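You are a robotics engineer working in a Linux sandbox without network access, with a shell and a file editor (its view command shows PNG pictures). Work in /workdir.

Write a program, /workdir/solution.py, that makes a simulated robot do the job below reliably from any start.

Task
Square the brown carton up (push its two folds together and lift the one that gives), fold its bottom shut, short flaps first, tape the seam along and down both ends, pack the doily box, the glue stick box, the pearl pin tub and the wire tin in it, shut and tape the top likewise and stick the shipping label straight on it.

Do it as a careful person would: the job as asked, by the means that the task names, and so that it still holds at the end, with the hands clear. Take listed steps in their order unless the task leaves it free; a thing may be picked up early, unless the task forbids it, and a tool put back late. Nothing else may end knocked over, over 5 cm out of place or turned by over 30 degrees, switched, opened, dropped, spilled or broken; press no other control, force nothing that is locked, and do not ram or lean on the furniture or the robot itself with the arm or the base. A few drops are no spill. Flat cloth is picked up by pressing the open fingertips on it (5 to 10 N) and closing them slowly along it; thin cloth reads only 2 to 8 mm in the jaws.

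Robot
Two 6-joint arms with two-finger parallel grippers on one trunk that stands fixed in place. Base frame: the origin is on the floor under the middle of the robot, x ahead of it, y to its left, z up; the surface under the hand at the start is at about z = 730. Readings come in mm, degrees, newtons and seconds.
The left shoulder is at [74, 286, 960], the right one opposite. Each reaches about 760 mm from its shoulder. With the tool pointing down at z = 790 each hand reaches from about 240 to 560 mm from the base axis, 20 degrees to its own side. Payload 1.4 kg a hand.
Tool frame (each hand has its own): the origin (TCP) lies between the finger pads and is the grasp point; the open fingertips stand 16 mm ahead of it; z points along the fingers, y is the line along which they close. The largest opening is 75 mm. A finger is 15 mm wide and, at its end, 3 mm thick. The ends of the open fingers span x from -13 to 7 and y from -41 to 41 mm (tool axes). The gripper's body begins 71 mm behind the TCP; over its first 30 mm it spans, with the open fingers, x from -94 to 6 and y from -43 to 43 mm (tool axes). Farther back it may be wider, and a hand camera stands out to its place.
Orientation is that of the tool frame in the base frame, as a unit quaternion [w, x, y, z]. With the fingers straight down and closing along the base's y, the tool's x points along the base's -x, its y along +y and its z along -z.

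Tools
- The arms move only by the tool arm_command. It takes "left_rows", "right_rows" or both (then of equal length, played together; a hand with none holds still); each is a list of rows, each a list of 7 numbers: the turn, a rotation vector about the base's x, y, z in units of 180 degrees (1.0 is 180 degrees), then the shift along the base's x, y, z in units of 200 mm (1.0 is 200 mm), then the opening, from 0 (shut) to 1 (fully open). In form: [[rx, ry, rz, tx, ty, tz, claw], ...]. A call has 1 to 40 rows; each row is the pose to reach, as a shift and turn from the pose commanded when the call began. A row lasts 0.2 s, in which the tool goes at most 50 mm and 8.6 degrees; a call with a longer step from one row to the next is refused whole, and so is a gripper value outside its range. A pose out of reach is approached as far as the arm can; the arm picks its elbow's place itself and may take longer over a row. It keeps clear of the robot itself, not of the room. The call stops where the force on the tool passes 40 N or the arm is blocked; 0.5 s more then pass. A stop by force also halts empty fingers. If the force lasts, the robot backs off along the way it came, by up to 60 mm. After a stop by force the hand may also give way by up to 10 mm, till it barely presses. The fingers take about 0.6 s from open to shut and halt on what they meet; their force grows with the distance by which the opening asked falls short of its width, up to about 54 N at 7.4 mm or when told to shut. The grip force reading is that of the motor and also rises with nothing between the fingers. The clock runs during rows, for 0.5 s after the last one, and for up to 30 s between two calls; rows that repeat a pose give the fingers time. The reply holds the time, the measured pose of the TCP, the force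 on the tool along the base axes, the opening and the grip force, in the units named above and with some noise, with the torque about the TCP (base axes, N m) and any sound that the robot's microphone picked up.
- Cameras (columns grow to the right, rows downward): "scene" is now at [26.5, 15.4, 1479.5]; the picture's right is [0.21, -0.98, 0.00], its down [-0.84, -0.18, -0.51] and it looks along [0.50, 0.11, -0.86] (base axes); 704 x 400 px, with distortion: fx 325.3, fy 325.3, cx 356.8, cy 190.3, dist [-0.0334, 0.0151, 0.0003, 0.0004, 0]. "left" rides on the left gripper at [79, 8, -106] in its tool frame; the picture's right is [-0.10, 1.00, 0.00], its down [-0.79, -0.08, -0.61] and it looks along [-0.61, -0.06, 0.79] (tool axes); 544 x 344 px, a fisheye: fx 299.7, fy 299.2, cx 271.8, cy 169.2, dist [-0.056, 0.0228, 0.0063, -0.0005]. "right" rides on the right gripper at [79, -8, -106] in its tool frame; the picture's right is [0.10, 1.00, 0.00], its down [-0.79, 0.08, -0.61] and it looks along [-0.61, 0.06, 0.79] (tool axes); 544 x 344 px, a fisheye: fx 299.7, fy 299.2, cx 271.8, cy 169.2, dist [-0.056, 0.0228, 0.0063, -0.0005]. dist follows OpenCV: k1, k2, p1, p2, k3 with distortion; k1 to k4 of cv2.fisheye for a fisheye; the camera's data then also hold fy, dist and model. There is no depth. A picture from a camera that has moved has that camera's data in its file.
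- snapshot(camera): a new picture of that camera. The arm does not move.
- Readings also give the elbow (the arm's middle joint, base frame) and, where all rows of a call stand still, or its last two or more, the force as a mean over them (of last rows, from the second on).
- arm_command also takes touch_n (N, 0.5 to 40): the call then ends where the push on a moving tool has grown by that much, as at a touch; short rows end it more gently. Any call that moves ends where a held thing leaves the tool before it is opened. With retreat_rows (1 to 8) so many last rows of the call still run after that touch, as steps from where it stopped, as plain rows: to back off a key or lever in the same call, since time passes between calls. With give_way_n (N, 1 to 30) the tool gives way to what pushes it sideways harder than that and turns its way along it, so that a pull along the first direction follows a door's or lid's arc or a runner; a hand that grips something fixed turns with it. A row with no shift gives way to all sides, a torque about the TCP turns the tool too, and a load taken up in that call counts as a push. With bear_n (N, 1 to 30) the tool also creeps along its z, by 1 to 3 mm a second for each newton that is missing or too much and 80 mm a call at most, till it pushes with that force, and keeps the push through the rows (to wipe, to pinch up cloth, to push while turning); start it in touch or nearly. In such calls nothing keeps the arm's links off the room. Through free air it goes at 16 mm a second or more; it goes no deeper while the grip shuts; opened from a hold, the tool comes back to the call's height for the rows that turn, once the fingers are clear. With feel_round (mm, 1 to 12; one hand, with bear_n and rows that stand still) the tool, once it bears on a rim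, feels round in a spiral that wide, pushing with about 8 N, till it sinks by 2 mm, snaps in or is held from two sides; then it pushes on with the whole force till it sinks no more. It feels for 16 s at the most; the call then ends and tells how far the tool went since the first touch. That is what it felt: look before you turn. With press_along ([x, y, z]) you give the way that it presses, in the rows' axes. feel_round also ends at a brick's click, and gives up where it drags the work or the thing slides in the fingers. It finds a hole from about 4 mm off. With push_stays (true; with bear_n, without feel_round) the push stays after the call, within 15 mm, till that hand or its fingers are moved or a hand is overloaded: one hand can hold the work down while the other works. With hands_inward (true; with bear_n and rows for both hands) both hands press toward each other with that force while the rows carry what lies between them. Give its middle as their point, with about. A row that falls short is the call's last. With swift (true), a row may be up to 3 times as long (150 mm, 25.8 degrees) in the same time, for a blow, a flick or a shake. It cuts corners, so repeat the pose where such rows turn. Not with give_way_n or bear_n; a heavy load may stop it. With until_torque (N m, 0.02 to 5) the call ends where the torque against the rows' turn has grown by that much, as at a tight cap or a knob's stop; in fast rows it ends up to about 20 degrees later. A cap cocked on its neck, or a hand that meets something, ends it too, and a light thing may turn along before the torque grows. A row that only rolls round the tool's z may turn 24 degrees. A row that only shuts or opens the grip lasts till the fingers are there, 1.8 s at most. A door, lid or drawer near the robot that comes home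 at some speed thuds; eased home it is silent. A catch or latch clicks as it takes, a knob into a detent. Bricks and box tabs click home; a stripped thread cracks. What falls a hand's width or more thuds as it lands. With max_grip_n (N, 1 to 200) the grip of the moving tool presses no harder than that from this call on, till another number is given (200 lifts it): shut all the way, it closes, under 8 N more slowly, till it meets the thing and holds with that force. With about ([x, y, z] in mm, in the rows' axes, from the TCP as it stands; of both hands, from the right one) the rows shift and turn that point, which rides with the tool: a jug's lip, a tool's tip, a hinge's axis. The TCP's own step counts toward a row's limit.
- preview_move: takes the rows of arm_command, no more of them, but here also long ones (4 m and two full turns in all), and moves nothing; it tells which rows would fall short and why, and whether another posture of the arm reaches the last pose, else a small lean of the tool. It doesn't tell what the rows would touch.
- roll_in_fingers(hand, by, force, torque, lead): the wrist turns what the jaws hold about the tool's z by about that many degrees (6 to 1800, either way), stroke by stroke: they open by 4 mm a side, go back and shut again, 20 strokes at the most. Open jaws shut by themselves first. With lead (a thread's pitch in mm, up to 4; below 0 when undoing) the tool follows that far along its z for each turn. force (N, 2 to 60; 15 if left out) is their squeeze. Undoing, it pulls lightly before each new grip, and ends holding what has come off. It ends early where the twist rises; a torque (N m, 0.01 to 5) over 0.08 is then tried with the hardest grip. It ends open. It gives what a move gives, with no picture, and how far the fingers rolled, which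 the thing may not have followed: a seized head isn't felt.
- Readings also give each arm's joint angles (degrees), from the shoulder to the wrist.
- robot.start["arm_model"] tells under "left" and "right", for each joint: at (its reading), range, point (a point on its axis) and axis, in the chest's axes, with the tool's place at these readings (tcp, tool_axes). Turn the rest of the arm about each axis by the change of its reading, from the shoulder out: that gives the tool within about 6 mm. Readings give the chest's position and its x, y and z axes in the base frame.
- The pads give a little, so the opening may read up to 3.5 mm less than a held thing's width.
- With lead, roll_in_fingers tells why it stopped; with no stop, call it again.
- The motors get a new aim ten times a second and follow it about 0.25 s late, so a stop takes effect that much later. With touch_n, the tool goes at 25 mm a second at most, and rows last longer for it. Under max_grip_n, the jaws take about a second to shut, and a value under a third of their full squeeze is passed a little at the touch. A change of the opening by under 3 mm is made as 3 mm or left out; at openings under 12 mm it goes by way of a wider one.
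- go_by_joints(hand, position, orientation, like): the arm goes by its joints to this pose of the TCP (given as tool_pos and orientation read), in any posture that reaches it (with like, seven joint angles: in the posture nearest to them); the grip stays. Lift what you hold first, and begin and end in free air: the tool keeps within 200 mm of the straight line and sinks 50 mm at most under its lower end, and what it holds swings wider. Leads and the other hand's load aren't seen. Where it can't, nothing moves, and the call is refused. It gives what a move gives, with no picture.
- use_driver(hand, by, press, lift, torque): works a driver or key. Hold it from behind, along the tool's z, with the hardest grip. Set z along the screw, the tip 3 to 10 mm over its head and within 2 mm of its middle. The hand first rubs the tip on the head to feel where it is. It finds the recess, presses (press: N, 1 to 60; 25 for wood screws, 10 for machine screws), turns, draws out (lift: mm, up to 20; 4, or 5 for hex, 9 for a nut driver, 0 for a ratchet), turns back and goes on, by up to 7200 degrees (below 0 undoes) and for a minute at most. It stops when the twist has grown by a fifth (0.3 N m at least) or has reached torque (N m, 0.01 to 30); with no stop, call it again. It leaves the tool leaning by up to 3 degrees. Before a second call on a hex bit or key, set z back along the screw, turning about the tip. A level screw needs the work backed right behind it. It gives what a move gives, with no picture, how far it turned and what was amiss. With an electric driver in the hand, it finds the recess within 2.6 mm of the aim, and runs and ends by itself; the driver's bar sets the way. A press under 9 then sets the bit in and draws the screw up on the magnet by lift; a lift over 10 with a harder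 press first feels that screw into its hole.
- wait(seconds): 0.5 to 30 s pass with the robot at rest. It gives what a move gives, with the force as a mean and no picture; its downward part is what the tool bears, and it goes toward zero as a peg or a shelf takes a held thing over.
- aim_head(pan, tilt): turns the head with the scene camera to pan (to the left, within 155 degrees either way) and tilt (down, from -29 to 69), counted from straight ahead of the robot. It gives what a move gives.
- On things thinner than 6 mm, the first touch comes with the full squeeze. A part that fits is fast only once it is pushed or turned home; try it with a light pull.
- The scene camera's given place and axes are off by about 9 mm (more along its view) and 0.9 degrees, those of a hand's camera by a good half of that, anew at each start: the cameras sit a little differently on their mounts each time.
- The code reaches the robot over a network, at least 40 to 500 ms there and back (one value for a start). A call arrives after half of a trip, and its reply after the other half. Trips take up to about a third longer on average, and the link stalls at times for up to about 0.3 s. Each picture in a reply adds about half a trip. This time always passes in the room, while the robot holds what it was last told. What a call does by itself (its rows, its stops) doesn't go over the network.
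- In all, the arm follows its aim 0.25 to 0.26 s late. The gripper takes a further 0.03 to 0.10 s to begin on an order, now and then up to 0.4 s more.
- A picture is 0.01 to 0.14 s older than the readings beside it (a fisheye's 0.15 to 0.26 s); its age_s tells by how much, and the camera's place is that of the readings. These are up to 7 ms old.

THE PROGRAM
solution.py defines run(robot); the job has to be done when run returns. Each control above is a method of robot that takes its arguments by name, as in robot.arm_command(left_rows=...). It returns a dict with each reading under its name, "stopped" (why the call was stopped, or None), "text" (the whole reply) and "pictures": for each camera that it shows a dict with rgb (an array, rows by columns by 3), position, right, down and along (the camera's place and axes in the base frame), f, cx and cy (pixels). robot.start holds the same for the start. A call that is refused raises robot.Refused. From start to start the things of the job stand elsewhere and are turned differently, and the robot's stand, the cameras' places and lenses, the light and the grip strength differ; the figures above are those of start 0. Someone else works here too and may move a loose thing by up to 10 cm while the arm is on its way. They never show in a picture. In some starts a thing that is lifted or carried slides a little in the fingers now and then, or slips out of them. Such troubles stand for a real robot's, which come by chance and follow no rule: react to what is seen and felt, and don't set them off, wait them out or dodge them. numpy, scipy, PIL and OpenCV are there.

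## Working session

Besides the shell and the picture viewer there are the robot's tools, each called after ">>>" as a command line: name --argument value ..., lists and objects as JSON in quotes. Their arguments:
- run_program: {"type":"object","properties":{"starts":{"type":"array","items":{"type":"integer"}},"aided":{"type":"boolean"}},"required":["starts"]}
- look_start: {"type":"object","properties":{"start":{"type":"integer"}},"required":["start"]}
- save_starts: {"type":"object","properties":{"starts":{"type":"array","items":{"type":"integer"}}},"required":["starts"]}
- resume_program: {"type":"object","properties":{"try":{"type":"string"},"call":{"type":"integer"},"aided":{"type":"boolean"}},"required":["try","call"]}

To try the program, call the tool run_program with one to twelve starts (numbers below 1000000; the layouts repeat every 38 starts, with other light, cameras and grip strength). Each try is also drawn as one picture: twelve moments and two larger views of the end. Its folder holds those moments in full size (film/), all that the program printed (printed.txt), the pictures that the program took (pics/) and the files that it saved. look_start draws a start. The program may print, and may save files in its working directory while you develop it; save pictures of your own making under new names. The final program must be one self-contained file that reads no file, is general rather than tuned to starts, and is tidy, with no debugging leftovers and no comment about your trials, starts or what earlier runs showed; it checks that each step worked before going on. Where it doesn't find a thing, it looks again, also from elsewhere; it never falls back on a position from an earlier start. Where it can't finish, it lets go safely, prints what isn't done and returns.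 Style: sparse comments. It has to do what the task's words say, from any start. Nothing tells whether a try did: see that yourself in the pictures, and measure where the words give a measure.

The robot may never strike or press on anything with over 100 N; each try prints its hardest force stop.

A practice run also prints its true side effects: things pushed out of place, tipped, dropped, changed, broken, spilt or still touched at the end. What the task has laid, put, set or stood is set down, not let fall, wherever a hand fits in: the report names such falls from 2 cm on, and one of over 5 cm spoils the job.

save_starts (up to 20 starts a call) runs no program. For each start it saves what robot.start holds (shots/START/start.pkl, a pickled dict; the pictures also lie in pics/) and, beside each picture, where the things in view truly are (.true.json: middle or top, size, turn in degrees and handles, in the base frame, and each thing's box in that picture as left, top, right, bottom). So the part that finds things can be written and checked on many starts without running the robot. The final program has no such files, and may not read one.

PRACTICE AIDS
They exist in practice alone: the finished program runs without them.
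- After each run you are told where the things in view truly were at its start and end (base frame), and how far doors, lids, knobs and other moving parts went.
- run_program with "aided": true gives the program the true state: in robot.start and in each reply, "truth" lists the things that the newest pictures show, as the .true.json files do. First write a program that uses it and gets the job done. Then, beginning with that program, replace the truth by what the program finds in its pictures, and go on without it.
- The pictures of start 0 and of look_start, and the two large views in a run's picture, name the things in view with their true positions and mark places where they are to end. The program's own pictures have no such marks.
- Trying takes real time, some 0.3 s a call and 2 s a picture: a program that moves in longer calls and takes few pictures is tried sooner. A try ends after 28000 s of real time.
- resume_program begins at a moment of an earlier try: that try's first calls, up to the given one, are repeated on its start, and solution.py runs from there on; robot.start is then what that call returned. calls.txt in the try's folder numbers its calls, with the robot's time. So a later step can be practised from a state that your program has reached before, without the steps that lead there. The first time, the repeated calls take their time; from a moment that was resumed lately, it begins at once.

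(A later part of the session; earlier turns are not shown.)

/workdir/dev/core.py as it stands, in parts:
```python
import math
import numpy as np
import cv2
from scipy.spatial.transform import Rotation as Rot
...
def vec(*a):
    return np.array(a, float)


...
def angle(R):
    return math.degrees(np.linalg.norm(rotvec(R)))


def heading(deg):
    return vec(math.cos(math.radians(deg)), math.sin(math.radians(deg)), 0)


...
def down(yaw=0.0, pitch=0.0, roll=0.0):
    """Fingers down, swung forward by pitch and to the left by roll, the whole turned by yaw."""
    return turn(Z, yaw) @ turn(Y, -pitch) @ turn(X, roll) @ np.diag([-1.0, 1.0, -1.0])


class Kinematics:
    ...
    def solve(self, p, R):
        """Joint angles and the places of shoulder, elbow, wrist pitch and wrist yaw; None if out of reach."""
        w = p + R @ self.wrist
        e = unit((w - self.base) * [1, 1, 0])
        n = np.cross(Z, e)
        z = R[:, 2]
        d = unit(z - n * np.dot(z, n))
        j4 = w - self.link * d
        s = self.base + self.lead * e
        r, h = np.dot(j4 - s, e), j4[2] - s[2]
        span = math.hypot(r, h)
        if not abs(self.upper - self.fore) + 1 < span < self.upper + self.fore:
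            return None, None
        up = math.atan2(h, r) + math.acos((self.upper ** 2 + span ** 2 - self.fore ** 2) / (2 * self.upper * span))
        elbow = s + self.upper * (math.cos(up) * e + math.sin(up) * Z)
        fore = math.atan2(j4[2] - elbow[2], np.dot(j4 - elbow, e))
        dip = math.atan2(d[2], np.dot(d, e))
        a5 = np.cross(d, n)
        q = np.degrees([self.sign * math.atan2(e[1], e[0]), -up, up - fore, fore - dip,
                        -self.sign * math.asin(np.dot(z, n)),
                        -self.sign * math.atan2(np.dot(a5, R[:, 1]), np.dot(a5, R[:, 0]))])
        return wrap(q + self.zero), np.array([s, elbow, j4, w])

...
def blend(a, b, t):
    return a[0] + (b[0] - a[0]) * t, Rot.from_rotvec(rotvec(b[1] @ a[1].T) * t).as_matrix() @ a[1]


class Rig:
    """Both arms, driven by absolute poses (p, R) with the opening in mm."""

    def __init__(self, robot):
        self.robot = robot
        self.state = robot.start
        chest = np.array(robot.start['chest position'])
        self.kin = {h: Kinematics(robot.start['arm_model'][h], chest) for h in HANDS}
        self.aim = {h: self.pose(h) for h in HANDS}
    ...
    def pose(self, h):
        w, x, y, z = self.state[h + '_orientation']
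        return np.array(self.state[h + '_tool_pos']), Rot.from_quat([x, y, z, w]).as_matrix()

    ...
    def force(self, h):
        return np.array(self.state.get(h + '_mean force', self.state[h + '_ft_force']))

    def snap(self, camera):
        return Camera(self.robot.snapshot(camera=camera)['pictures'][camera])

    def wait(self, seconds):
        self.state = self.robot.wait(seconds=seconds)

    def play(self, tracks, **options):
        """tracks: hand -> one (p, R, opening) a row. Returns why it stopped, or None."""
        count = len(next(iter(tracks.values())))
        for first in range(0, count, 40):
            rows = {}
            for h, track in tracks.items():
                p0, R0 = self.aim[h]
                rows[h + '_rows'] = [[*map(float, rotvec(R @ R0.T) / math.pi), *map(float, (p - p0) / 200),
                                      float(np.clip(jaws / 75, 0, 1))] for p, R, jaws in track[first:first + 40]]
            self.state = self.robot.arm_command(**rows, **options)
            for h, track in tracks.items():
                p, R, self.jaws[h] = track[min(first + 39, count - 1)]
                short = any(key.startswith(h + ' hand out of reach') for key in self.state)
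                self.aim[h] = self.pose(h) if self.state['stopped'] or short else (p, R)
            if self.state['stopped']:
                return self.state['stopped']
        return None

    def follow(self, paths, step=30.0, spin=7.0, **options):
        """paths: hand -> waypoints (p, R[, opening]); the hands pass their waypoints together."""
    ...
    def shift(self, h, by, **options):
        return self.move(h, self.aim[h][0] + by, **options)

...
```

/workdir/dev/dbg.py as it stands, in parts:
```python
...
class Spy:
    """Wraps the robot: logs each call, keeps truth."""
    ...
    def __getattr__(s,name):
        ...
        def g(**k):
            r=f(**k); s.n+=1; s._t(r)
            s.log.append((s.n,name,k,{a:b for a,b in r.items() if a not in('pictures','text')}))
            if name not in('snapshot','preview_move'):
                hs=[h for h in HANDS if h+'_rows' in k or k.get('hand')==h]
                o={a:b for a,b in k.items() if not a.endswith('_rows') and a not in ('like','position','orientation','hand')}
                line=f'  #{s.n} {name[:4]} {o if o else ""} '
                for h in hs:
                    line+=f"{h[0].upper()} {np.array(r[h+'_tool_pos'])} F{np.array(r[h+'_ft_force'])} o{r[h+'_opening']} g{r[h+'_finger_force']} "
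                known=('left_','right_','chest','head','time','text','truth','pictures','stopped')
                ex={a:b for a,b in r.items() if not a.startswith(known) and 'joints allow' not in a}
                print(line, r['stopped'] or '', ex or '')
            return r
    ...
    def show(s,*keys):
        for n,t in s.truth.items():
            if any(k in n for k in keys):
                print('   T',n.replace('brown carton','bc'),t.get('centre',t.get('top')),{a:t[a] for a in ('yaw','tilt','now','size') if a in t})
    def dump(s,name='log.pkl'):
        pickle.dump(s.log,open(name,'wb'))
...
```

View /workdir/tmp/m0.png

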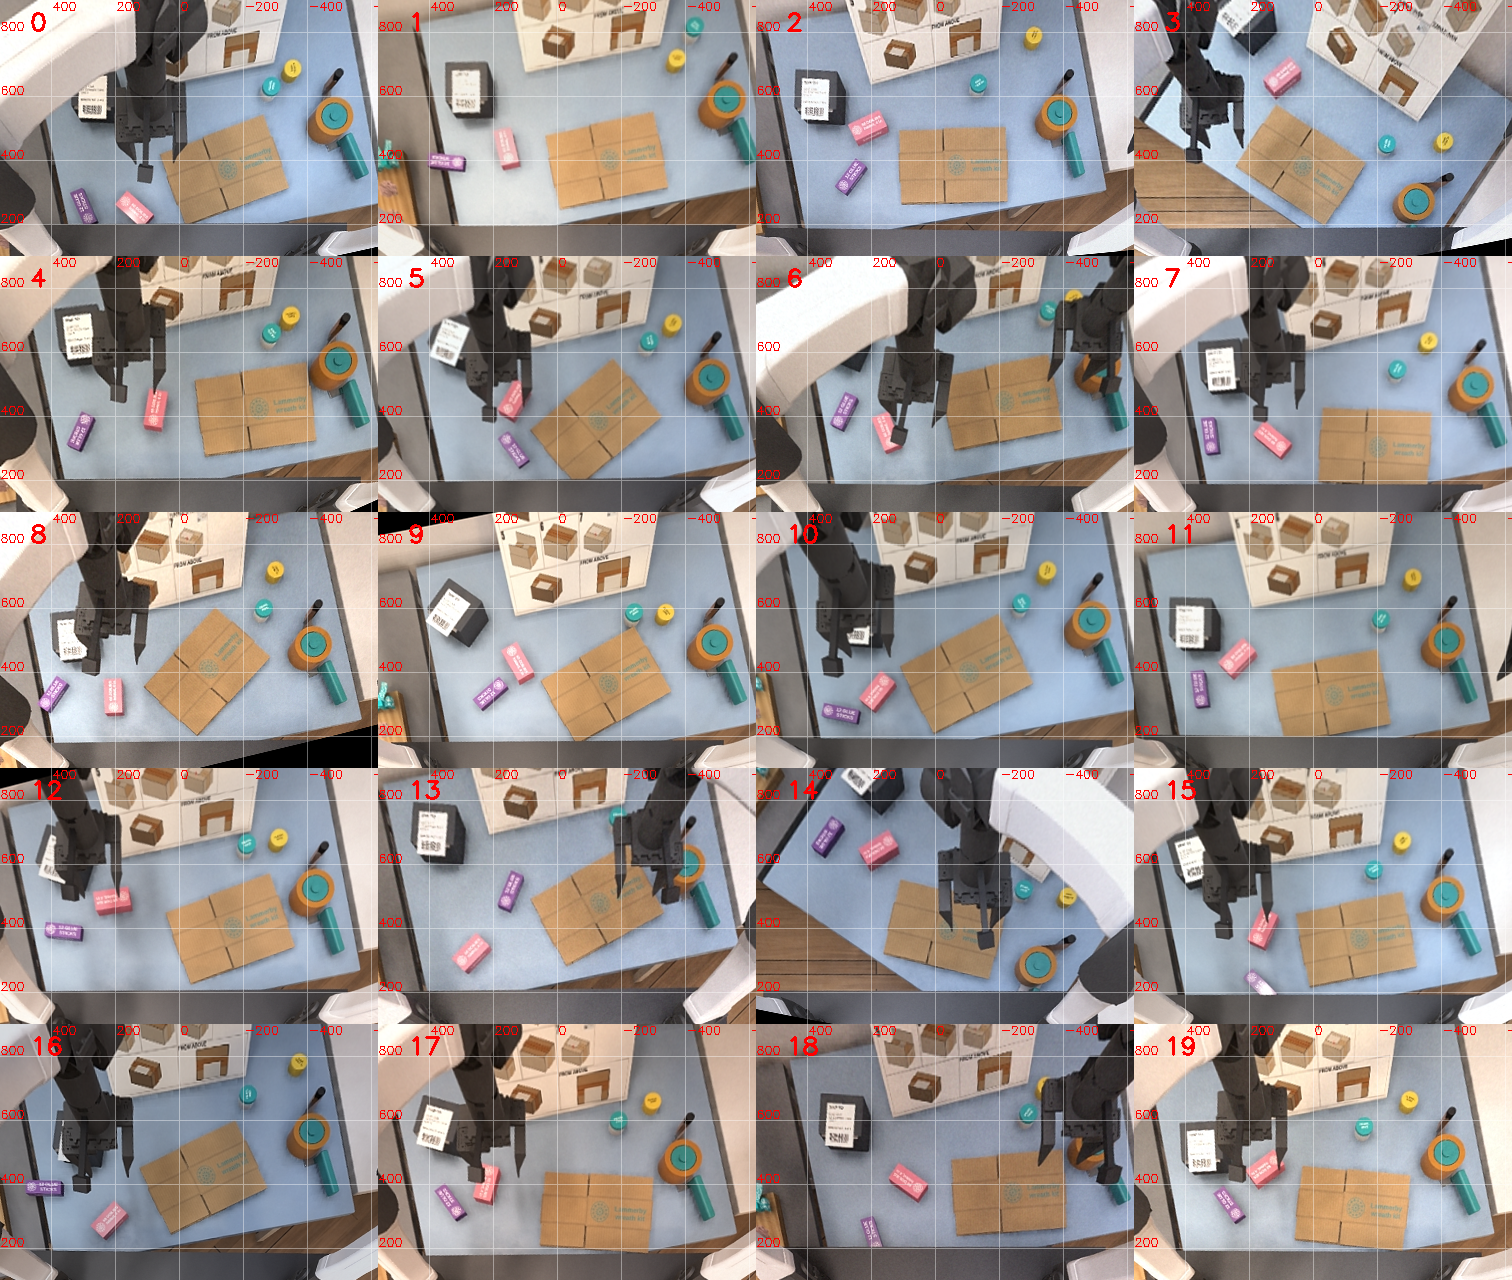

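View /workdir/tmp/m1.png

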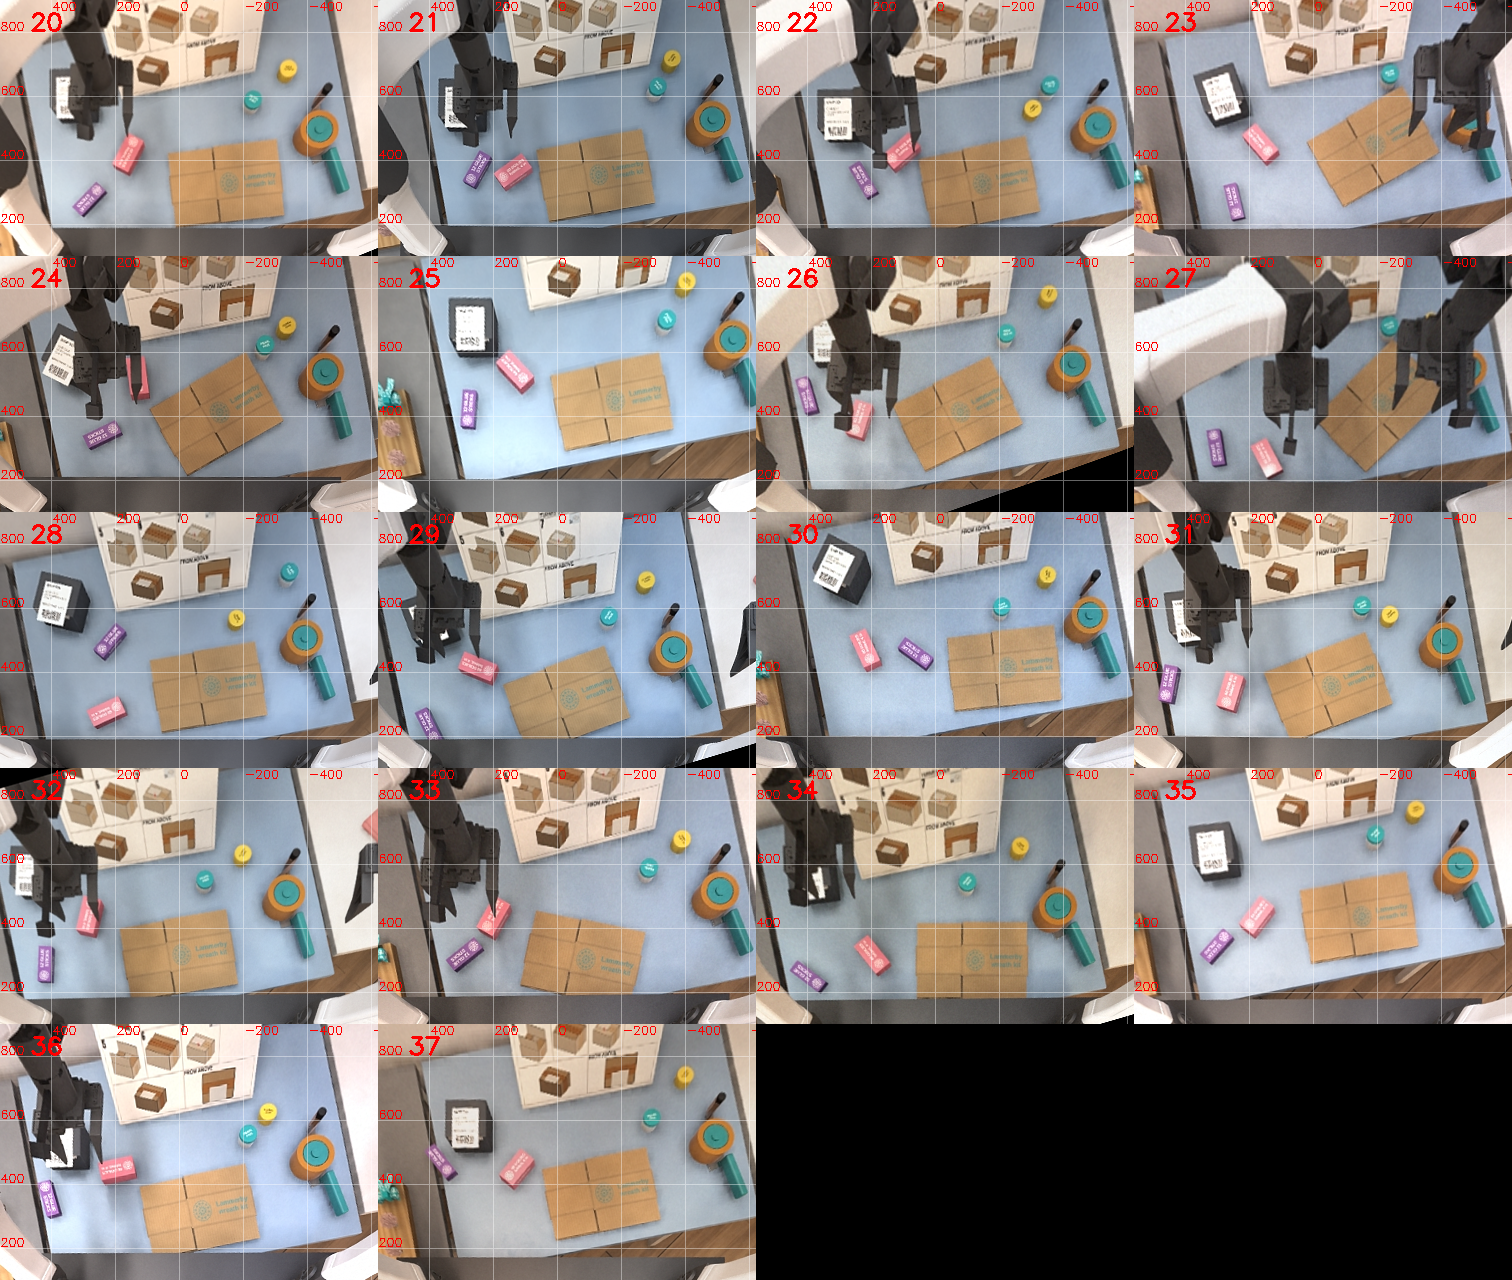

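```bash
cd /workdir; cat > solution.py <<'EOF'
import sys; sys.path.insert(0,'/workdir/dev')
from dbg import *
def run(robot):
    robot=Spy(robot); g=Rig(robot)
    c=vec(386,0,730); u=heading(-88); v=np.cross(Z,u)
    RL=down(2,0,-40); RR=down(2,0,25)
    pl=c-u*(100+25)+Z*50; pr=c+u*(239+22)+Z*50
    print(g.kin['left'].solve(pl,RL)[0],g.kin['right'].solve(pr,RR)[0])
    g.follow({'left':[(pl+Z*100,RL,0),(pl,RL,0)],'right':[(pr+Z*100,RR,0),(pr,RR,0)]})
    g.shift('left',-Z*60,touch_n=6,step=4)
    g.shift('right',-Z*60,touch_n=6,step=4)
    g.wait(0.5)
    print(g.pose('left')[0],g.pose('right')[0],g.force('left'),g.force('right'))
    g.snap('scene'); g.snap('left'); g.snap('right')
    robot.show('wall')
    g.shift('left',u*12,step=4)
    g.shift('right',-u*25,touch_n=8,step=4)
    g.snap('scene'); g.snap('left'); g.snap('right')
    robot.show('wall')
    robot.dump()
EOF
```

```text
(no output)
```

>>> run_program --starts '[2]' --aided true

```text
start 2: the program ran to its end; ended at 16 s after 12 calls; force stops 0; side effects: none; picture: runs/006_start2/film.png
truly, at the start (base frame, mm): brown carton middle [386.0, 0.0, 732.0], turned -88.0 degrees; doily box middle [496.0, 194.0, 746.0], turned -64.0 degrees; brown carton inside top [347.0, -1.0, 803.0], turned -88.0 degrees; glue stick box middle [346.0, 247.0, 741.0], turned -36.0 degrees; pearl pin tub middle [630.0, -142.0, 747.0], turned 127.0 degrees; wire tin middle [788.0, -315.0, 743.0], turned 159.0 degrees; shipping label middle [539.0, 330.0, 805.0], turned -91.0 degrees; doily ruffle middle [202.0, 558.0, 769.0], turned -16.0 degrees; doily ruffle middle [285.0, 574.0, 769.0], turned 31.0 degrees; doily ruffle middle [186.0, 643.0, 769.0], turned -157.0 degrees;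 doily ruffle middle [268.0, 659.0, 769.0], turned -110.0 degrees; ribbon bow middle [390.0, 595.0, 762.0], turned 101.0 degrees; teal tape gun middle [497.0, -400.0, 759.0], turned 16.0 degrees; pick board middle [277.0, 617.0, 743.0], turned -79.0 degrees; doily ruffle middle [351.0, 675.0, 769.0], turned -63.0 degrees; brown carton right bottom flap middle [315.0, -173.0, 734.0], turned to -0.0 degrees (shut 90.0, open 0.0)
truly, at the end (base frame, mm): brown carton middle [386.0, 0.0, 732.0], turned -88.0 degrees; doily box middle [496.0, 194.0, 746.0], turned -64.0 degrees; brown carton inside top [347.0, -1.0, 803.0], turned -88.0 degrees; glue stick box middle [346.0, 247.0, 741.0], turned -36.0 degrees; pearl pin tub middle [630.0, -142.0, 747.0], turned 127.0 degrees; wire tin middle [788.0, -315.0, 743.0], turned 159.0 degrees; shipping label middle [539.0, 330.0, 805.0], turned -91.0 degrees; brown carton left wall middle [385.0, 30.0, 738.0], turned to 2.0 degrees (shut 90.0, open 0.0); brown carton right wall middle [392.0, -170.0, 734.0], turned to 2.0 degrees (shut 90.0, open 0.0); brown carton left bottom flap middle [308.0, 27.0, 738.0], turned to 0.0 degrees (shut 90.0, open 0.0); brown carton left top flap middle [463.0, 33.0, 738.0], turned to 0.0 degrees (shut 90.0, open 0.0); brown carton back wall middle [391.0, -140.0, 741.0], turned to 178.0 degrees (shut 90.0, open 0.0); brown carton right bottom flap middle [315.0, -173.0, 734.0], turned to -0.0 degrees (shut 90.0, open 0.0); brown carton front bottom flap middle [305.0, -3.0, 732.0], turned to 0.0 degrees (shut 90.0, open 0.0); brown carton front top flap middle [467.0, 3.0, 732.0], turned to 0.0 degrees (shut 90.0, open 0.0); brown carton back top flap middle [472.0, -137.0, 741.0], turned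 to 0.0 degrees (shut 90.0, open 0.0)
truly, parts that move: brown carton right bottom flap turns from 90 (shut) to 0 (open) degrees: -0 at the start, -0 to -0 on the way, -0 at the end; brown carton right wall turns from 90 (shut) to 0 (open) degrees: 2 at the start, 2 to 2 on the way, 2 at the end; brown carton left wall turns from 90 (shut) to 0 (open) degrees: 2 at the start, 2 to 2 on the way, 2 at the end; brown carton right top flap turns from 90 (shut) to 0 (open) degrees: -0 at the start, -0 to -0 on the way, -0 at the end; brown carton back wall turns from 90 (shut) to 0 (open) degrees: 178 at the start, 178 to 178 on the way, 178 at the end; brown carton left bottom flap turns from 90 (shut) to 0 (open) degrees: 0 at the start, 0 to 0 on the way, 0 at the end; brown carton left top flap turns from 90 (shut) to 0 (open) degrees: 0 at the start, 0 to 0 on the way, 0 at the end; brown carton back top flap turns from 90 (shut) to 0 (open) degrees: 0 at the start, 0 to 0 on the way, 0 at the end
[ 10.4  38.6 112.8  18.4  51.1  16. ] [ -4.4  40.  102.5  40.5  65.2  -7.1]
  #1 arm_  L [380.2 123.9 781.1] F[-0.6  0.5  1. ] o0.0 g41.1 R [ 396.7 -262.1  783.1] F[-0.2  1.4  1.4] o0.0 g42.7   
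  #2 arm_ {'touch_n': 6} L [379.5 123.8 739.6] F[-0.3  0.1  0.8] o0.0 g41.1  stopped in row 13 (left hand): the force on the tool changed by as much as was asked; the commanded pose now lies on the row's line, as far along as the tool got 
  #3 arm_ {'touch_n': 6} R [ 396.3 -262.1  747. ] F[0.6 0.9 0.3] o0.0 g42.4  stopped in row 11 (right hand): the force on the tool changed by as much as was asked; the commanded pose now lies on the row's line, as far along as the tool got 
  #4 wait {'seconds': 0.5}   
[379.6 123.9 739.6] [ 396.4 -262.1  746.9] [-0.3  0.5  0.2] [ 0.3 -0.4  0.4]
   T bc right wall [392.0, -170.0, 734.0] {'now': 2.0}
   T bc left wall [385.0, 30.0, 738.0] {'now': 2.0}
   T bc back wall [391.0, -140.0, 741.0] {'now': 178.0}
  #8 arm_  L [378.4 112.8 740.4] F[0.1 0.5 0.3] o0.0 g41.2   
  #9 arm_ {'touch_n': 8} R [ 396.6 -260.4  746.9] F[-0.7  0.8  0.8] o0.0 g42.9  stopped in row 4 (right hand): the force on the tool changed by as much as was asked; the commanded pose now lies on the row's line, as far along as the tool got 
   T bc right wall [392.0, -170.0, 734.0] {'now': 2.0}
   T bc left wall [385.0, 30.0, 738.0] {'now': 2.0}
   T bc back wall [391.0, -140.0, 741.0] {'now': 178.0}
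```

```bash
cd /workdir; dev/montage.py last -s 1.0 -c 3 -r 100,0,644,344
```

```text
/workdir/runs/006_start2 6 (688, 1632, 3)
```

View /workdir/tmp/a.png

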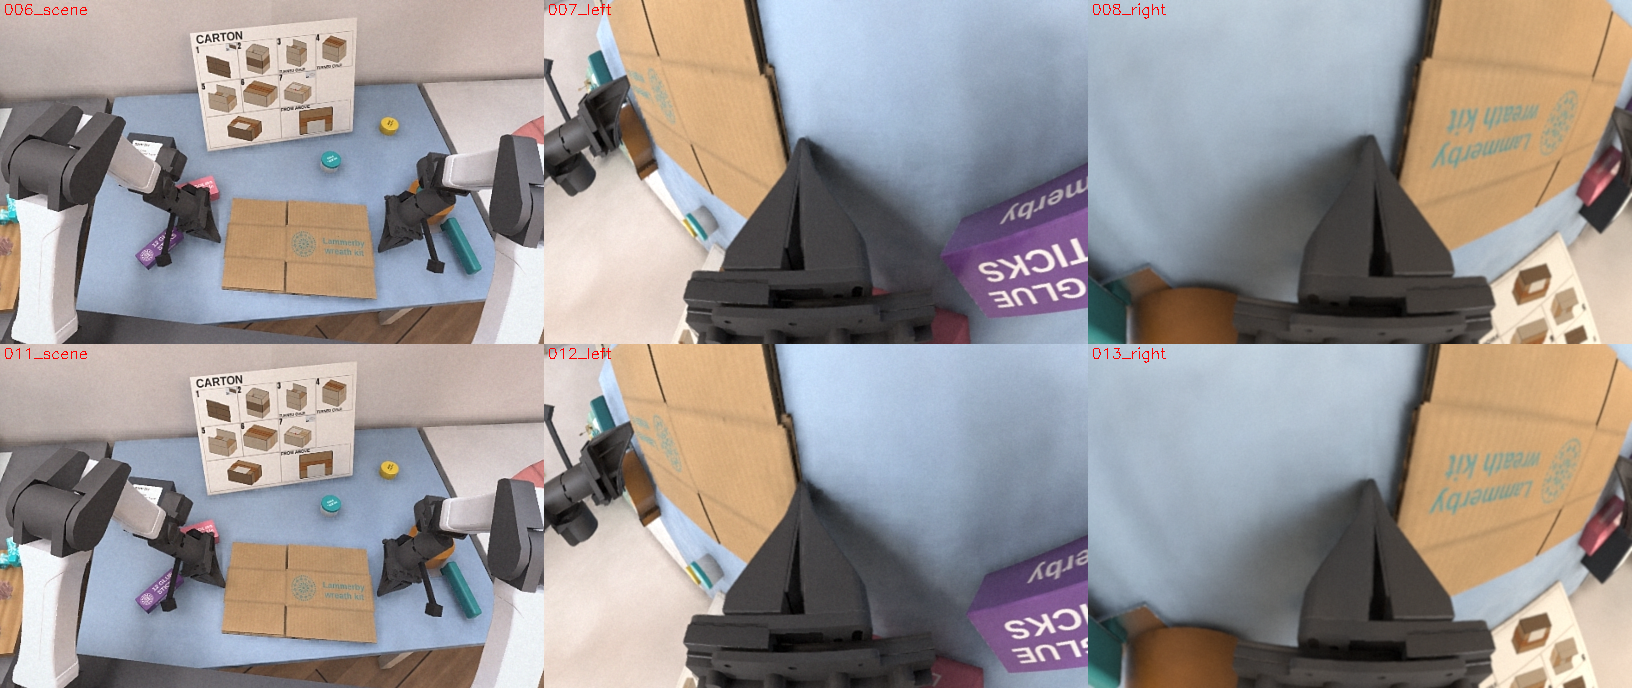

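```bash
cd /workdir/dev; python3 - <<'EOF'
s=open('core.py').read()
old=s[s.index("            for h, track in tracks.items():\n                p, R, self.jaws[h]"):s.index("        return None\n\n    def follow")]
new='''            why = self.state['stopped']
            row = re.search(r'row (\\d+)', why or '')
            for h, track in tracks.items():
                done = [(*self.aim[h], self.jaws[h])] + track[first:first + (min(int(row[1]), 40) if row else 40)]
                *self.aim[h], self.jaws[h] = done[-1]
                if any(key.startswith(h + ' hand out of reach') for key in self.state):
                    self.aim[h] = self.pose(h)
                elif why:
                    self.aim[h] = nearest(done[-4:], self.pose(h))
            if why:
                return why
'''
s=s.replace(old,new).replace("*self.aim[h], self.jaws[h] = done[-1]","self.aim[h], self.jaws[h] = done[-1][:2], done[-1][2]")
s=s.replace("import math\n","import math\nimport re\n",1)
s=s.replace('''class Rig:''','''def nearest(path, pose):
    """The pose on a path that is closest to the given one."""
    poses = [blend(a, b, t) for a, b in zip(path, path[1:]) for t in np.linspace(0, 1, 21)]
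    return min(poses, key=lambda q: np.sum((q[0] - pose[0]) ** 2) + angle(q[1] @ pose[1].T) ** 2)


class Rig:''')
open('core.py','w').write(s)
s=open('dbg.py').read()
s=s.replace("print(line, r['stopped'] or '', ex or '')","print(line, (r['stopped'] or '').replace('; the commanded pose now lies on the row\\'s line, as far along as the tool got',' [line]').replace('the force on the tool changed by as much as was asked','touch'), ex or '')")
s+='''
def carton_state(robot):
    T=robot.truth; o=[]
    c=T.get('brown carton')
    if c: o.append(f"c{c['centre']} y{c['yaw']} t{c['tilt']}")
    for n,t in sorted(T.items()):
        if 'now' in t: o.append(''.join(w[0] for w in n.split()[2:])+f"={t['now']:.0f}")
    print('   T',' '.join(o))
'''
open('dbg.py','w').write(s)
EOF
cd /workdir; cat > solution.py <<'EOF'
import sys; sys.path.insert(0,'/workdir/dev')
from dbg import *
def run(robot):
    robot=Spy(robot); g=Rig(robot)
    c=vec(386,0,730); u=heading(-88); v=np.cross(Z,u)
    RL=down(2,0,-40); RR=down(2,0,25)
    pl=c-u*(100+25)+Z*50; pr=c+u*(239+22)+Z*50
    g.follow({'left':[(pl+Z*100,RL,0),(pl,RL,0)],'right':[(pr+Z*100,RR,0),(pr,RR,0)]})
    g.shift('left',-Z*60,touch_n=6,step=4)
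    g.shift('right',-Z*60,touch_n=6,step=4)
    g.shift('left',u*12,step=4)
    g.shift('right',-u*18,step=4)
    g.snap('scene'); carton_state(robot)
    p0=g.aim['right'][0]
    def at(th):
        t=math.radians(th); return p0+u*139*(math.cos(t)-1)+Z*139*math.sin(t)
    for a,b in ((0,10),(10,40),(40,70),(70,90),(90,110)):
        g.follow({'right':[(at(t),RR) for t in np.linspace(a,b,7)[1:]]})
        g.snap('scene'); carton_state(robot)
    g.follow({'right':[(at(t),RR) for t in np.linspace(110,90,5)[1:]]})
    g.snap('scene'); carton_state(robot)
    g.shift('right',u*60,step=5)
    g.snap('scene'); carton_state(robot)
    g.wait(5)
    g.snap('scene'); carton_state(robot)
    robot.dump()
EOF
```

```text
(no output)
```

>>> run_program --starts '[2]' --aided true

```text
start 2: the program ran to its end; ended at 34 s after 22 calls; force stops 0; side effects: kit carton is still touched; picture: runs/007_start2/film.png
truly, at the start (base frame, mm): brown carton middle [386.0, 0.0, 732.0], turned -88.0 degrees; doily box middle [496.0, 194.0, 746.0], turned -64.0 degrees; brown carton inside top [347.0, -1.0, 803.0], turned -88.0 degrees; glue stick box middle [346.0, 247.0, 741.0], turned -36.0 degrees; pearl pin tub middle [630.0, -142.0, 747.0], turned 127.0 degrees; wire tin middle [788.0, -315.0, 743.0], turned 159.0 degrees; shipping label middle [539.0, 330.0, 805.0], turned -91.0 degrees; doily ruffle middle [202.0, 558.0, 769.0], turned -16.0 degrees; doily ruffle middle [285.0, 574.0, 769.0], turned 31.0 degrees; doily ruffle middle [186.0, 643.0, 769.0], turned -157.0 degrees; doily ruffle middle [268.0, 659.0, 769.0], turned -110.0 degrees; ribbon bow middle [390.0, 595.0, 762.0], turned 101.0 degrees; teal tape gun middle [497.0, -400.0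, 759.0], turned 16.0 degrees; pick board middle [277.0, 617.0, 743.0], turned -79.0 degrees; doily ruffle middle [351.0, 675.0, 769.0], turned -63.0 degrees; brown carton right bottom flap middle [315.0, -173.0, 734.0], turned to -0.0 degrees (shut 90.0, open 0.0)
truly, at the end (base frame, mm): brown carton middle [374.0, 16.0, 732.0], turned -86.0 degrees; doily box middle [496.0, 194.0, 746.0], turned -64.0 degrees; brown carton inside top [334.0, 14.0, 803.0], turned -86.0 degrees; glue stick box middle [346.0, 247.0, 741.0], turned -36.0 degrees; pearl pin tub middle [630.0, -142.0, 747.0], turned 127.0 degrees; wire tin middle [788.0, -315.0, 743.0], turned 159.0 degrees; shipping label middle [539.0, 330.0, 805.0], turned -91.0 degrees; brown carton left wall middle [372.0, 46.0, 738.0], turned to 2.0 degrees (shut 90.0, open 0.0); brown carton left top flap middle [449.0, 52.0, 738.0], turned to 0.1 degrees (shut 90.0, open 0.0); brown carton left bottom flap middle [295.0, 41.0, 738.0], turned to 0.1 degrees (shut 90.0, open 0.0); brown carton front top flap middle [455.0, 22.0, 732.0], turned to 0.0 degrees (shut 90.0, open 0.0); brown carton front bottom flap middle [293.0, 11.0, 732.0], turned to 0.0 degrees (shut 90.0, open 0.0); brown carton right wall middle [385.0, -153.0, 734.0], turned to 2.0 degrees (shut 90.0, open 0.0); brown carton back wall middle [383.0, -123.0, 741.0], turned to 178.0 degrees (shut 90.0, open 0.0); brown carton right bottom flap middle [308.0, -158.0, 734.0], turned to -0.0 degrees (shut 90.0, open 0.0); brown carton back bottom flap middle [302.0, -129.0, 740.0], turned to 0.2 degrees (shut 90.0, open 0.0)
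truly, parts that move: brown carton right bottom flap turns from 90 (shut) to 0 (open) degrees: -0 at the start, -0 to -0 on the way, -0 at the end; brown carton right wall turns from 90 (shut) to 0 (open) degrees: 2 at the start, 2 to 2.3 on the way, 2 at the end; brown carton left wall turns from 90 (shut) to 0 (open) degrees: 2 at the start, 2 to 2.3 on the way, 2 at the end; brown carton right top flap turns from 90 (shut) to 0 (open) degrees: -0 at the start, -0 to -0 on the way, -0 at the end; brown carton back wall turns from 90 (shut) to 0 (open) degrees: 178 at the start, 177.7 to 178 on the way, 178 at the end; brown carton left bottom flap turns from 90 (shut) to 0 (open) degrees: 0 at the start, 0 to 0.1 on the way, 0.1 at the end; brown carton left top flap turns from 90 (shut) to 0 (open) degrees: 0 at the start, 0 to 0.1 on the way, 0.1 at the end; brown carton back top flap turns from 90 (shut) to 0 (open) degrees: 0 at the start, 0 to 0 on the way, 0 at the end
  #1 arm_  L [380.2 123.9 781.1] F[-0.6  0.5  1. ] o0.0 g41.1 R [ 396.7 -262.1  783.1] F[-0.2  1.4  1.4] o0.0 g42.7   
  #2 arm_ {'touch_n': 6} L [379.5 123.8 739.6] F[-0.3  0.1  0.8] o0.0 g41.1  stopped in row 13 (left hand): touch [line] 
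  #3 arm_ {'touch_n': 6} R [ 396.3 -262.2  747.1] F[0.5 1.  0.2] o0.0 g42.4  stopped in row 11 (right hand): touch [line] 
  #4 arm_  L [378.4 112.2 740.2] F[0.5 0.2 0.3] o0.0 g41.6   
  #5 arm_  R [ 396.6 -252.8  746.6] F[ 2.3 -7.2  7.9] o0.0 g43.3   
   T c[386.0, 0.0, 732.0] y-88.0 t0 bbf=0 btf=0 bw=178 fbf=0 ftf=0 lbf=0 ltf=0 lw=2 rbf=-0 rtf=-0 rw=2
  #7 arm_  R [ 396.9 -244.9  768.6] F[ 0.6 -1.3 -1.3] o0.0 g42.2   
   T c[387.0, 0.0, 737.0] y-88.0 t3 bbf=0 btf=0 bw=178 fbf=-0 ftf=0 lbf=0 ltf=0 lw=2 rbf=-0 rtf=-0 rw=2
  #9 arm_  R [ 397.  -229.1  830. ] F[-0.6 -7.4  1. ] o0.0 g42.8   
   T c[386.0, 5.0, 755.0] y-87.0 t14 bbf=0 btf=0 bw=178 fbf=-0 ftf=0 lbf=0 ltf=0 lw=2 rbf=-0 rtf=-0 rw=2
  #11 arm_  R [ 390.1 -204.7  867.6] F[  0.8 -21.4   6.6] o0.0 g42.8   
   T c[378.0, 13.0, 766.0] y-87.0 t20 bbf=0 btf=0 bw=178 fbf=-0 ftf=-0 lbf=0 ltf=0 lw=2 rbf=-0 rtf=-0 rw=2
  #13 arm_  R [ 387.7 -187.7  873.3] F[  1.2 -28.6  10.9] o0.0 g41.7   
   T c[376.0, 22.0, 768.0] y-87.0 t22 bbf=0 btf=0 bw=178 fbf=-0 ftf=-0 lbf=0 ltf=0 lw=2 rbf=-0 rtf=-0 rw=2
  #15 arm_  R [ 386.  -198.1  872.6] F[ 2.9 -0.2 -0.6] o0.0 g42.8  stopped in row 3 (right hand): the arm was blocked; the commanded pose is now the measured one {'stops so far': 1}
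   T c[374.0, 17.0, 732.0] y-86.0 t0 bbf=0 btf=0 bw=178 fbf=-0 ftf=-0 lbf=0 ltf=0 lw=2 rbf=-0 rtf=-0 rw=2
  #17 arm_  R [ 387.3 -184.3  872.4] F[ 1.4  1.3 -0.3] o0.0 g43.3   {'stops so far': 1}
   T c[374.0, 16.0, 732.0] y-86.0 t0 bbf=0 btf=0 bw=178 fbf=-0 ftf=-0 lbf=0 ltf=0 lw=2 rbf=-0 rtf=-0 rw=2
  #19 arm_  R [ 390.4 -245.9  872. ] F[ 0.7  1.1 -1.1] o0.0 g42.9   {'stops so far': 1}
   T c[374.0, 16.0, 732.0] y-86.0 t0 bbf=0 btf=0 bw=178 fbf=-0 ftf=-0 lbf=0 ltf=0 lw=2 rbf=-0 rtf=-0 rw=2
  #21 wait {'seconds': 5}   {'stops so far': 1}
   T c[374.0, 16.0, 732.0] y-86.0 t0 bbf=0 btf=0 bw=178 fbf=0 ftf=0 lbf=0 ltf=0 lw=2 rbf=-0 rtf=-0 rw=2
```

```bash
cd /workdir; dev/montage.py last -s 1.5 -c 3 -r 150,100,490,330
```

```text
/workdir/runs/007_start2 9 (1035, 1530, 3)
```

View /workdir/tmp/a.png

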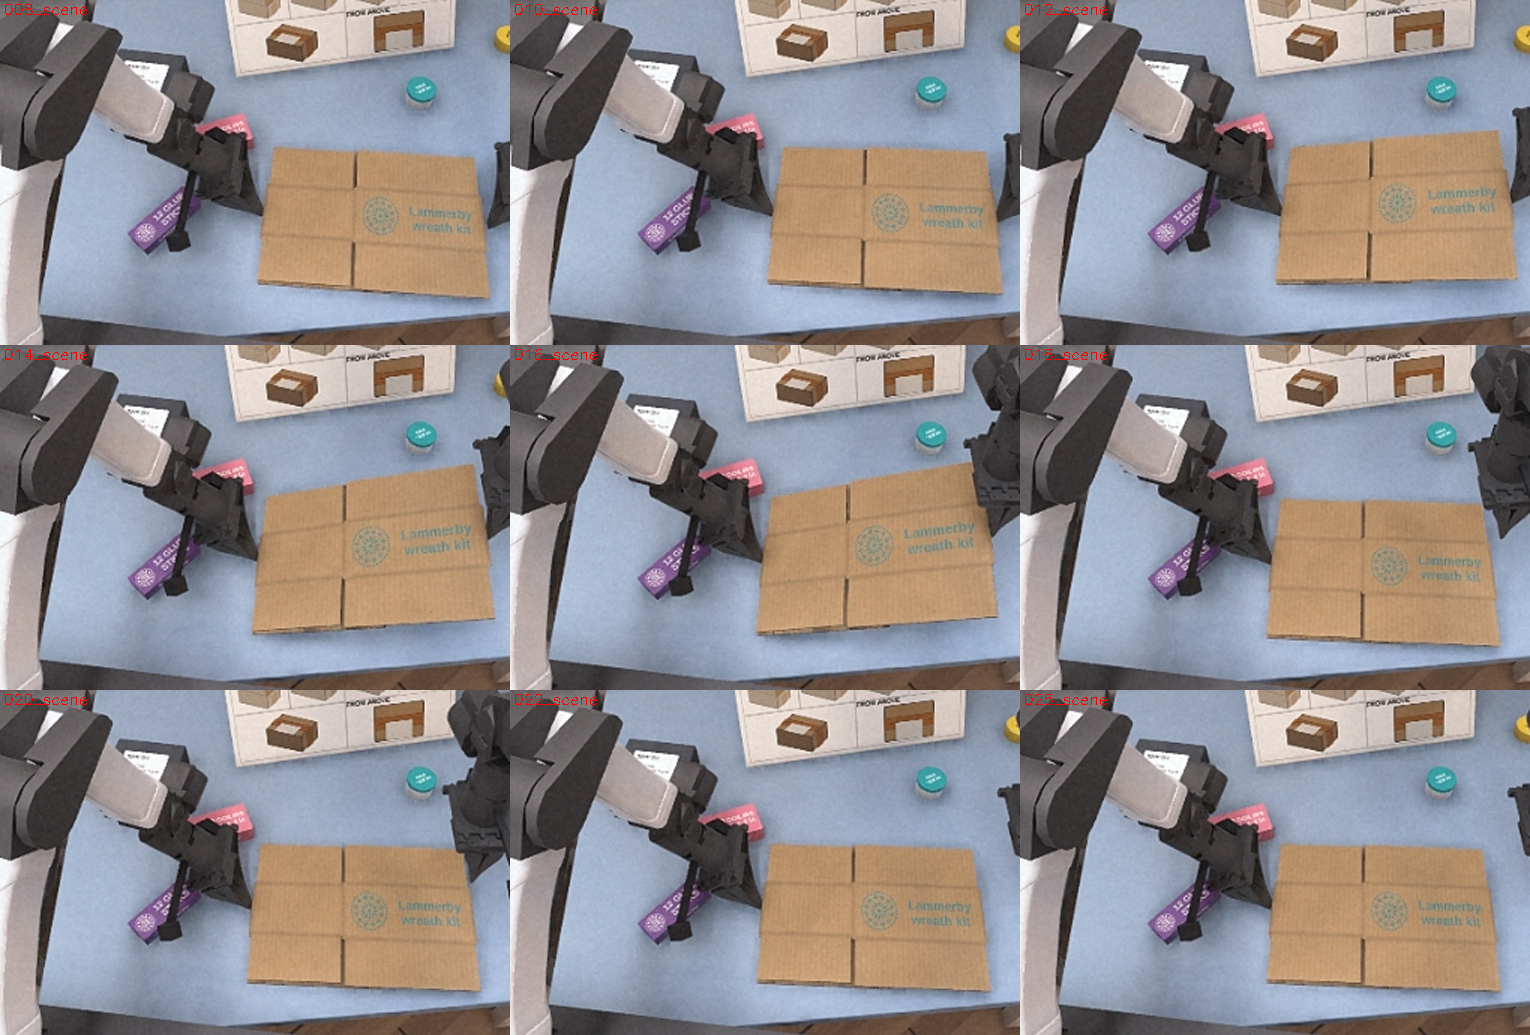

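```bash
cd /workdir; sed -i 's/={t\[.now.\]:.0f}/={t["now"]:.1f}/' dev/dbg.py; sed -i "s/f\"={t\[\"now\"\]:.1f}\"/f\"={t['now']:.1f}\"/" dev/dbg.py; grep -n "now" dev/dbg.py; cat > solution.py <<'EOF'
import sys; sys.path.insert(0,'/workdir/dev')
from dbg import *
def run(robot):
    robot=Spy(robot); g=Rig(robot)
    c=vec(386,0,730); u=heading(-88); v=np.cross(Z,u)
    RL=down(2,0,-20); RR=down(2,0,20)
    pl=c-u*(100+18)+Z*40; pr=c+u*(239+22)+Z*40
    g.follow({'left':[(pl+Z*100,RL,0),(pl,RL,0)],'right':[(pr+Z*100,RR,0),(pr,RR,0)]})
    g.shift('left',-Z*60,touch_n=6,step=4)
    g.shift('right',-Z*60,touch_n=6,step=4)
    g.shift('left',u*10+Z*1,step=4)
    g.shift('right',-u*15+Z*2,step=4)
    g.snap('scene'); carton_state(robot)
    for k in range(8):
        why=g.follow({'left':[(g.aim['left'][0]+u*6,RL)],'right':[(g.aim['right'][0]-u*6+Z*2,RR)]},step=4)
        carton_state(robot)
        if why: break
    g.snap('scene'); g.snap('left'); g.snap('right')
    robot.dump()
EOF
```

```text
22:                known=('left_','right_','chest','head','time','text','truth','pictures','stopped')
23:                ex={a:b for a,b in r.items() if not a.startswith(known) and 'joints allow' not in a}
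24:                print(line, (r['stopped'] or '').replace('; the commanded pose now lies on the row\'s line, as far along as the tool got',' [line]').replace('the force on the tool changed by as much as was asked','touch'), ex or '')
30:                print('   T',n.replace('brown carton','bc'),t.get('centre',t.get('top')),{a:t[a] for a in ('yaw','tilt','now','size') if a in t})
67:        if 'now' in t: o.append(''.join(w[0] for w in n.split()[2:])+f"={t['now']:.1f}")
```

>>> run_program --starts '[2]' --aided true

```text
start 2: the program ran to its end; ended at 21 s after 17 calls; force stops 0; side effects: kit carton is still touched; kit carton back is still touched; kit carton left is still touched; picture: runs/008_start2/film.png
truly, at the start (base frame, mm): brown carton middle [386.0, 0.0, 732.0], turned -88.0 degrees; doily box middle [496.0, 194.0, 746.0], turned -64.0 degrees; brown carton inside top [347.0, -1.0, 803.0], turned -88.0 degrees; glue stick box middle [346.0, 247.0, 741.0], turned -36.0 degrees; pearl pin tub middle [630.0, -142.0, 747.0], turned 127.0 degrees; wire tin middle [788.0, -315.0, 743.0], turned 159.0 degrees; shipping label middle [539.0, 330.0, 805.0], turned -91.0 degrees; doily ruffle middle [202.0, 558.0, 769.0], turned -16.0 degrees; doily ruffle middle [285.0, 574.0, 769.0], turned 31.0 degrees; doily ruffle middle [186.0, 643.0, 769.0], turned -157.0 degrees; doily ruffle middle [268.0, 659.0, 769.0], turned -110.0 degrees; ribbon bow middle [390.0, 595.0, 762.0], turned 101.0 degrees; teal tape gun middle [497.0, -400.0, 759.0], turned 16.0 degrees; pick board middle [277.0, 617.0, 743.0], turned -79.0 degrees; doily ruffle middle [351.0, 675.0, 769.0], turned -63.0 degrees; brown carton right bottom flap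 middle [315.0, -173.0, 734.0], turned to -0.0 degrees (shut 90.0, open 0.0)
truly, at the end (base frame, mm): brown carton middle [387.0, -4.0, 734.0], turned -87.0 degrees; doily box middle [496.0, 194.0, 746.0], turned -64.0 degrees; brown carton inside top [347.0, -5.0, 805.0], turned -87.0 degrees; glue stick box middle [346.0, 247.0, 741.0], turned -36.0 degrees; pearl pin tub middle [630.0, -142.0, 747.0], turned 127.0 degrees; wire tin middle [788.0, -315.0, 743.0], turned 159.0 degrees; shipping label middle [539.0, 330.0, 805.0], turned -91.0 degrees; brown carton left wall middle [385.0, 26.0, 739.0], turned to 2.0 degrees (shut 90.0, open 0.0); brown carton right wall middle [396.0, -174.0, 739.0], turned to 2.0 degrees (shut 90.0, open 0.0); brown carton back wall middle [394.0, -144.0, 745.0], turned to 178.0 degrees (shut 90.0, open 0.0); brown carton left bottom flap middle [308.0, 22.0, 739.0], turned to 0.0 degrees (shut 90.0, open 0.0); brown carton right bottom flap middle [318.0, -178.0, 739.0], turned to -0.0 degrees (shut 90.0, open 0.0); brown carton left top flap middle [462.0, 30.0, 739.0], turned to 0.0 degrees (shut 90.0, open 0.0); brown carton back bottom flap middle [313.0, -148.0, 745.0], turned to 0.0 degrees (shut 90.0, open 0.0); brown carton front bottom flap middle [305.0, -8.0, 734.0], turned to 0.0 degrees (shut 90.0, open 0.0); brown carton back top flap middle [475.0, -140.0, 745.0], turned to 0.0 degrees (shut 90.0, open 0.0)
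truly, parts that move: brown carton right bottom flap turns from 90 (shut) to 0 (open) degrees: -0 at the start, -0 to -0 on the way, -0 at the end; brown carton left wall turns from 90 (shut) to 0 (open) degrees: 2 at the start, 2 to 2 on the way, 2 at the end; brown carton right wall turns from 90 (shut) to 0 (open) degrees: 2 at the start, 2 to 2 on the way, 2 at the end; brown carton left bottom flap turns from 90 (shut) to 0 (open) degrees: 0 at the start, 0 to 0 on the way, 0 at the end; brown carton left top flap turns from 90 (shut) to 0 (open) degrees: 0 at the start, 0 to 0 on the way, 0 at the end; brown carton right top flap turns from 90 (shut) to 0 (open) degrees: -0 at the start, -0 to -0 on the way, -0 at the end; brown carton back wall turns from 90 (shut) to 0 (open) degrees: 178 at the start, 178 to 178 on the way, 178 at the end; brown carton front bottom flap turns from 90 (shut) to 0 (open) degrees: 0 at the start, 0 to 0 on the way, 0 at the end
F[-0.8  1.3  1.4] o0.0 g42.7   
  #2 arm_ {'touch_n': 6} L [380.7 116.1 743.2] F[1.  0.4 1.9] o0.0 g41.1  stopped in row 9 (left hand): touch [line] 
  #3 arm_ {'touch_n': 6} R [ 395.5 -262.   746.9] F[ 1.6 -0.9  1.7] o0.0 g42.8  stopped in row 9 (right hand): touch [line] 
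  #4 arm_  L [379.1 107.6 744.4] F[-1.   2.1  0.8] o0.0 g41.0   
  #5 arm_  R [ 394.9 -249.9  747.3] F[-0.1 -0.1  0.6] o0.0 g42.9   
   T c[386.0, -4.0, 732.0] y-88.0 t0 bbf=0.0 bw=178.0 fbf=0.0 ftf=0.0 lbf=0.0 ltf=0.0 lw=2.0 rbf=-0.0 rtf=-0.0 rw=2.0
  #7 arm_  L [379.7 106.2 743.3] F[-2.   3.3  1. ] o0.0 g41.1 R [ 396.1 -247.2  747.8] F[-1.3 -2.7 -0.3] o0.0 g43.2   
   T c[386.0, -4.0, 732.0] y-87.0 t0 bbf=0.0 btf=0.0 bw=178.0 fbf=0.0 ftf=0.0 lbf=0.0 ltf=0.0 lw=2.0 rbf=-0.0 rtf=-0.0 rw=2.0
  #8 arm_  L [379.5 105.3 743.3] F[-1.2  6.8  6.5] o0.0 g41.1 R [ 396.1 -246.2  748.7] F[ 1.8 -4.3 -0.6] o0.0 g42.6   
   T c[386.0, -4.0, 732.0] y-87.0 t0 bbf=0.0 btf=0.0 bw=178.0 fbf=0.0 ftf=0.0 lbf=0.0 ltf=0.0 lw=2.0 rbf=-0.0 rtf=-0.0 rw=2.0
  #9 arm_  L [379.1 104.7 743.6] F[-0.9 10.6 10.3] o0.0 g40.9 R [ 395.5 -244.8  749.4] F[ 1.2 -7.6 -1.9] o0.0 g43.0   
   T c[386.0, -4.0, 732.0] y-87.0 t0 bbf=0.0 btf=0.0 bw=178.0 fbf=0.0 ftf=0.0 lbf=0.0 ltf=0.0 lw=2.0 rbf=-0.0 rtf=-0.0 rw=2.0
  #10 arm_  L [378.8 103.9 743.3] F[ 0.1 13.8 15.6] o0.0 g41.2 R [ 395.9 -244.1  750.1] F[ 0.9 -8.4 -1. ] o0.0 g42.5   
   T c[386.0, -4.0, 732.0] y-87.0 t0 bbf=0.0 btf=0.0 bw=178.0 fbf=0.0 ftf=0.0 lbf=0.0 ltf=0.0 lw=2.0 rbf=-0.0 rtf=-0.0 rw=2.0
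  #11 arm_  L [378.5 103.3 743.6] F[ 2.3 15.8 18.4] o0.0 g40.8 R [ 396.3 -242.9  750.9] F[ 1.5 -9.9 -1.7] o0.0 g42.6   
   T c[386.0, -4.0, 733.0] y-87.0 t0 bbf=0.0 btf=0.0 bw=178.0 fbf=0.0 ftf=0.0 lbf=0.0 ltf=0.0 lw=2.0 rbf=-0.0 rtf=-0.0 rw=2.0
  #12 arm_  L [378.  102.7 743.7] F[ 0.7 19.3 23.2] o0.0 g40.9 R [ 397.1 -241.8  753.3] F[  0.5 -13.5   0.4] o0.0 g42.5   
   T c[386.0, -4.0, 733.0] y-87.0 t1 bbf=0.0 btf=0.0 bw=178.0 fbf=0.0 ftf=0.0 lbf=0.0 ltf=0.0 lw=2.0 rbf=-0.0 rtf=-0.0 rw=2.0
  #13 arm_  L [377.7 101.9 744.1] F[ 2.  19.7 24.8] o0.0 g41.3 R [ 397.7 -240.9  754. ] F[ -0.6 -15.5  -0.1] o0.0 g42.5   
   T c[387.0, -4.0, 734.0] y-87.0 t1 bbf=0.0 btf=0.0 bw=178.0 fbf=0.0 ftf=0.0 lbf=0.0 ltf=0.0 lw=2.0 rbf=-0.0 rtf=-0.0 rw=2.0
  #14 arm_  L [377.7 101.2 744.2] F[ 1.8 22.6 26.1] o0.0 g41.0 R [ 397.9 -240.   754.2] F[  2.7 -17.   -1. ] o0.0 g42.6   
   T c[387.0, -4.0, 734.0] y-87.0 t1 bbf=0.0 btf=0.0 bw=178.0 fbf=0.0 ftf=0.0 lbf=0.0 ltf=0.0 lw=2.0 rbf=-0.0 rtf=-0.0 rw=2.0
```

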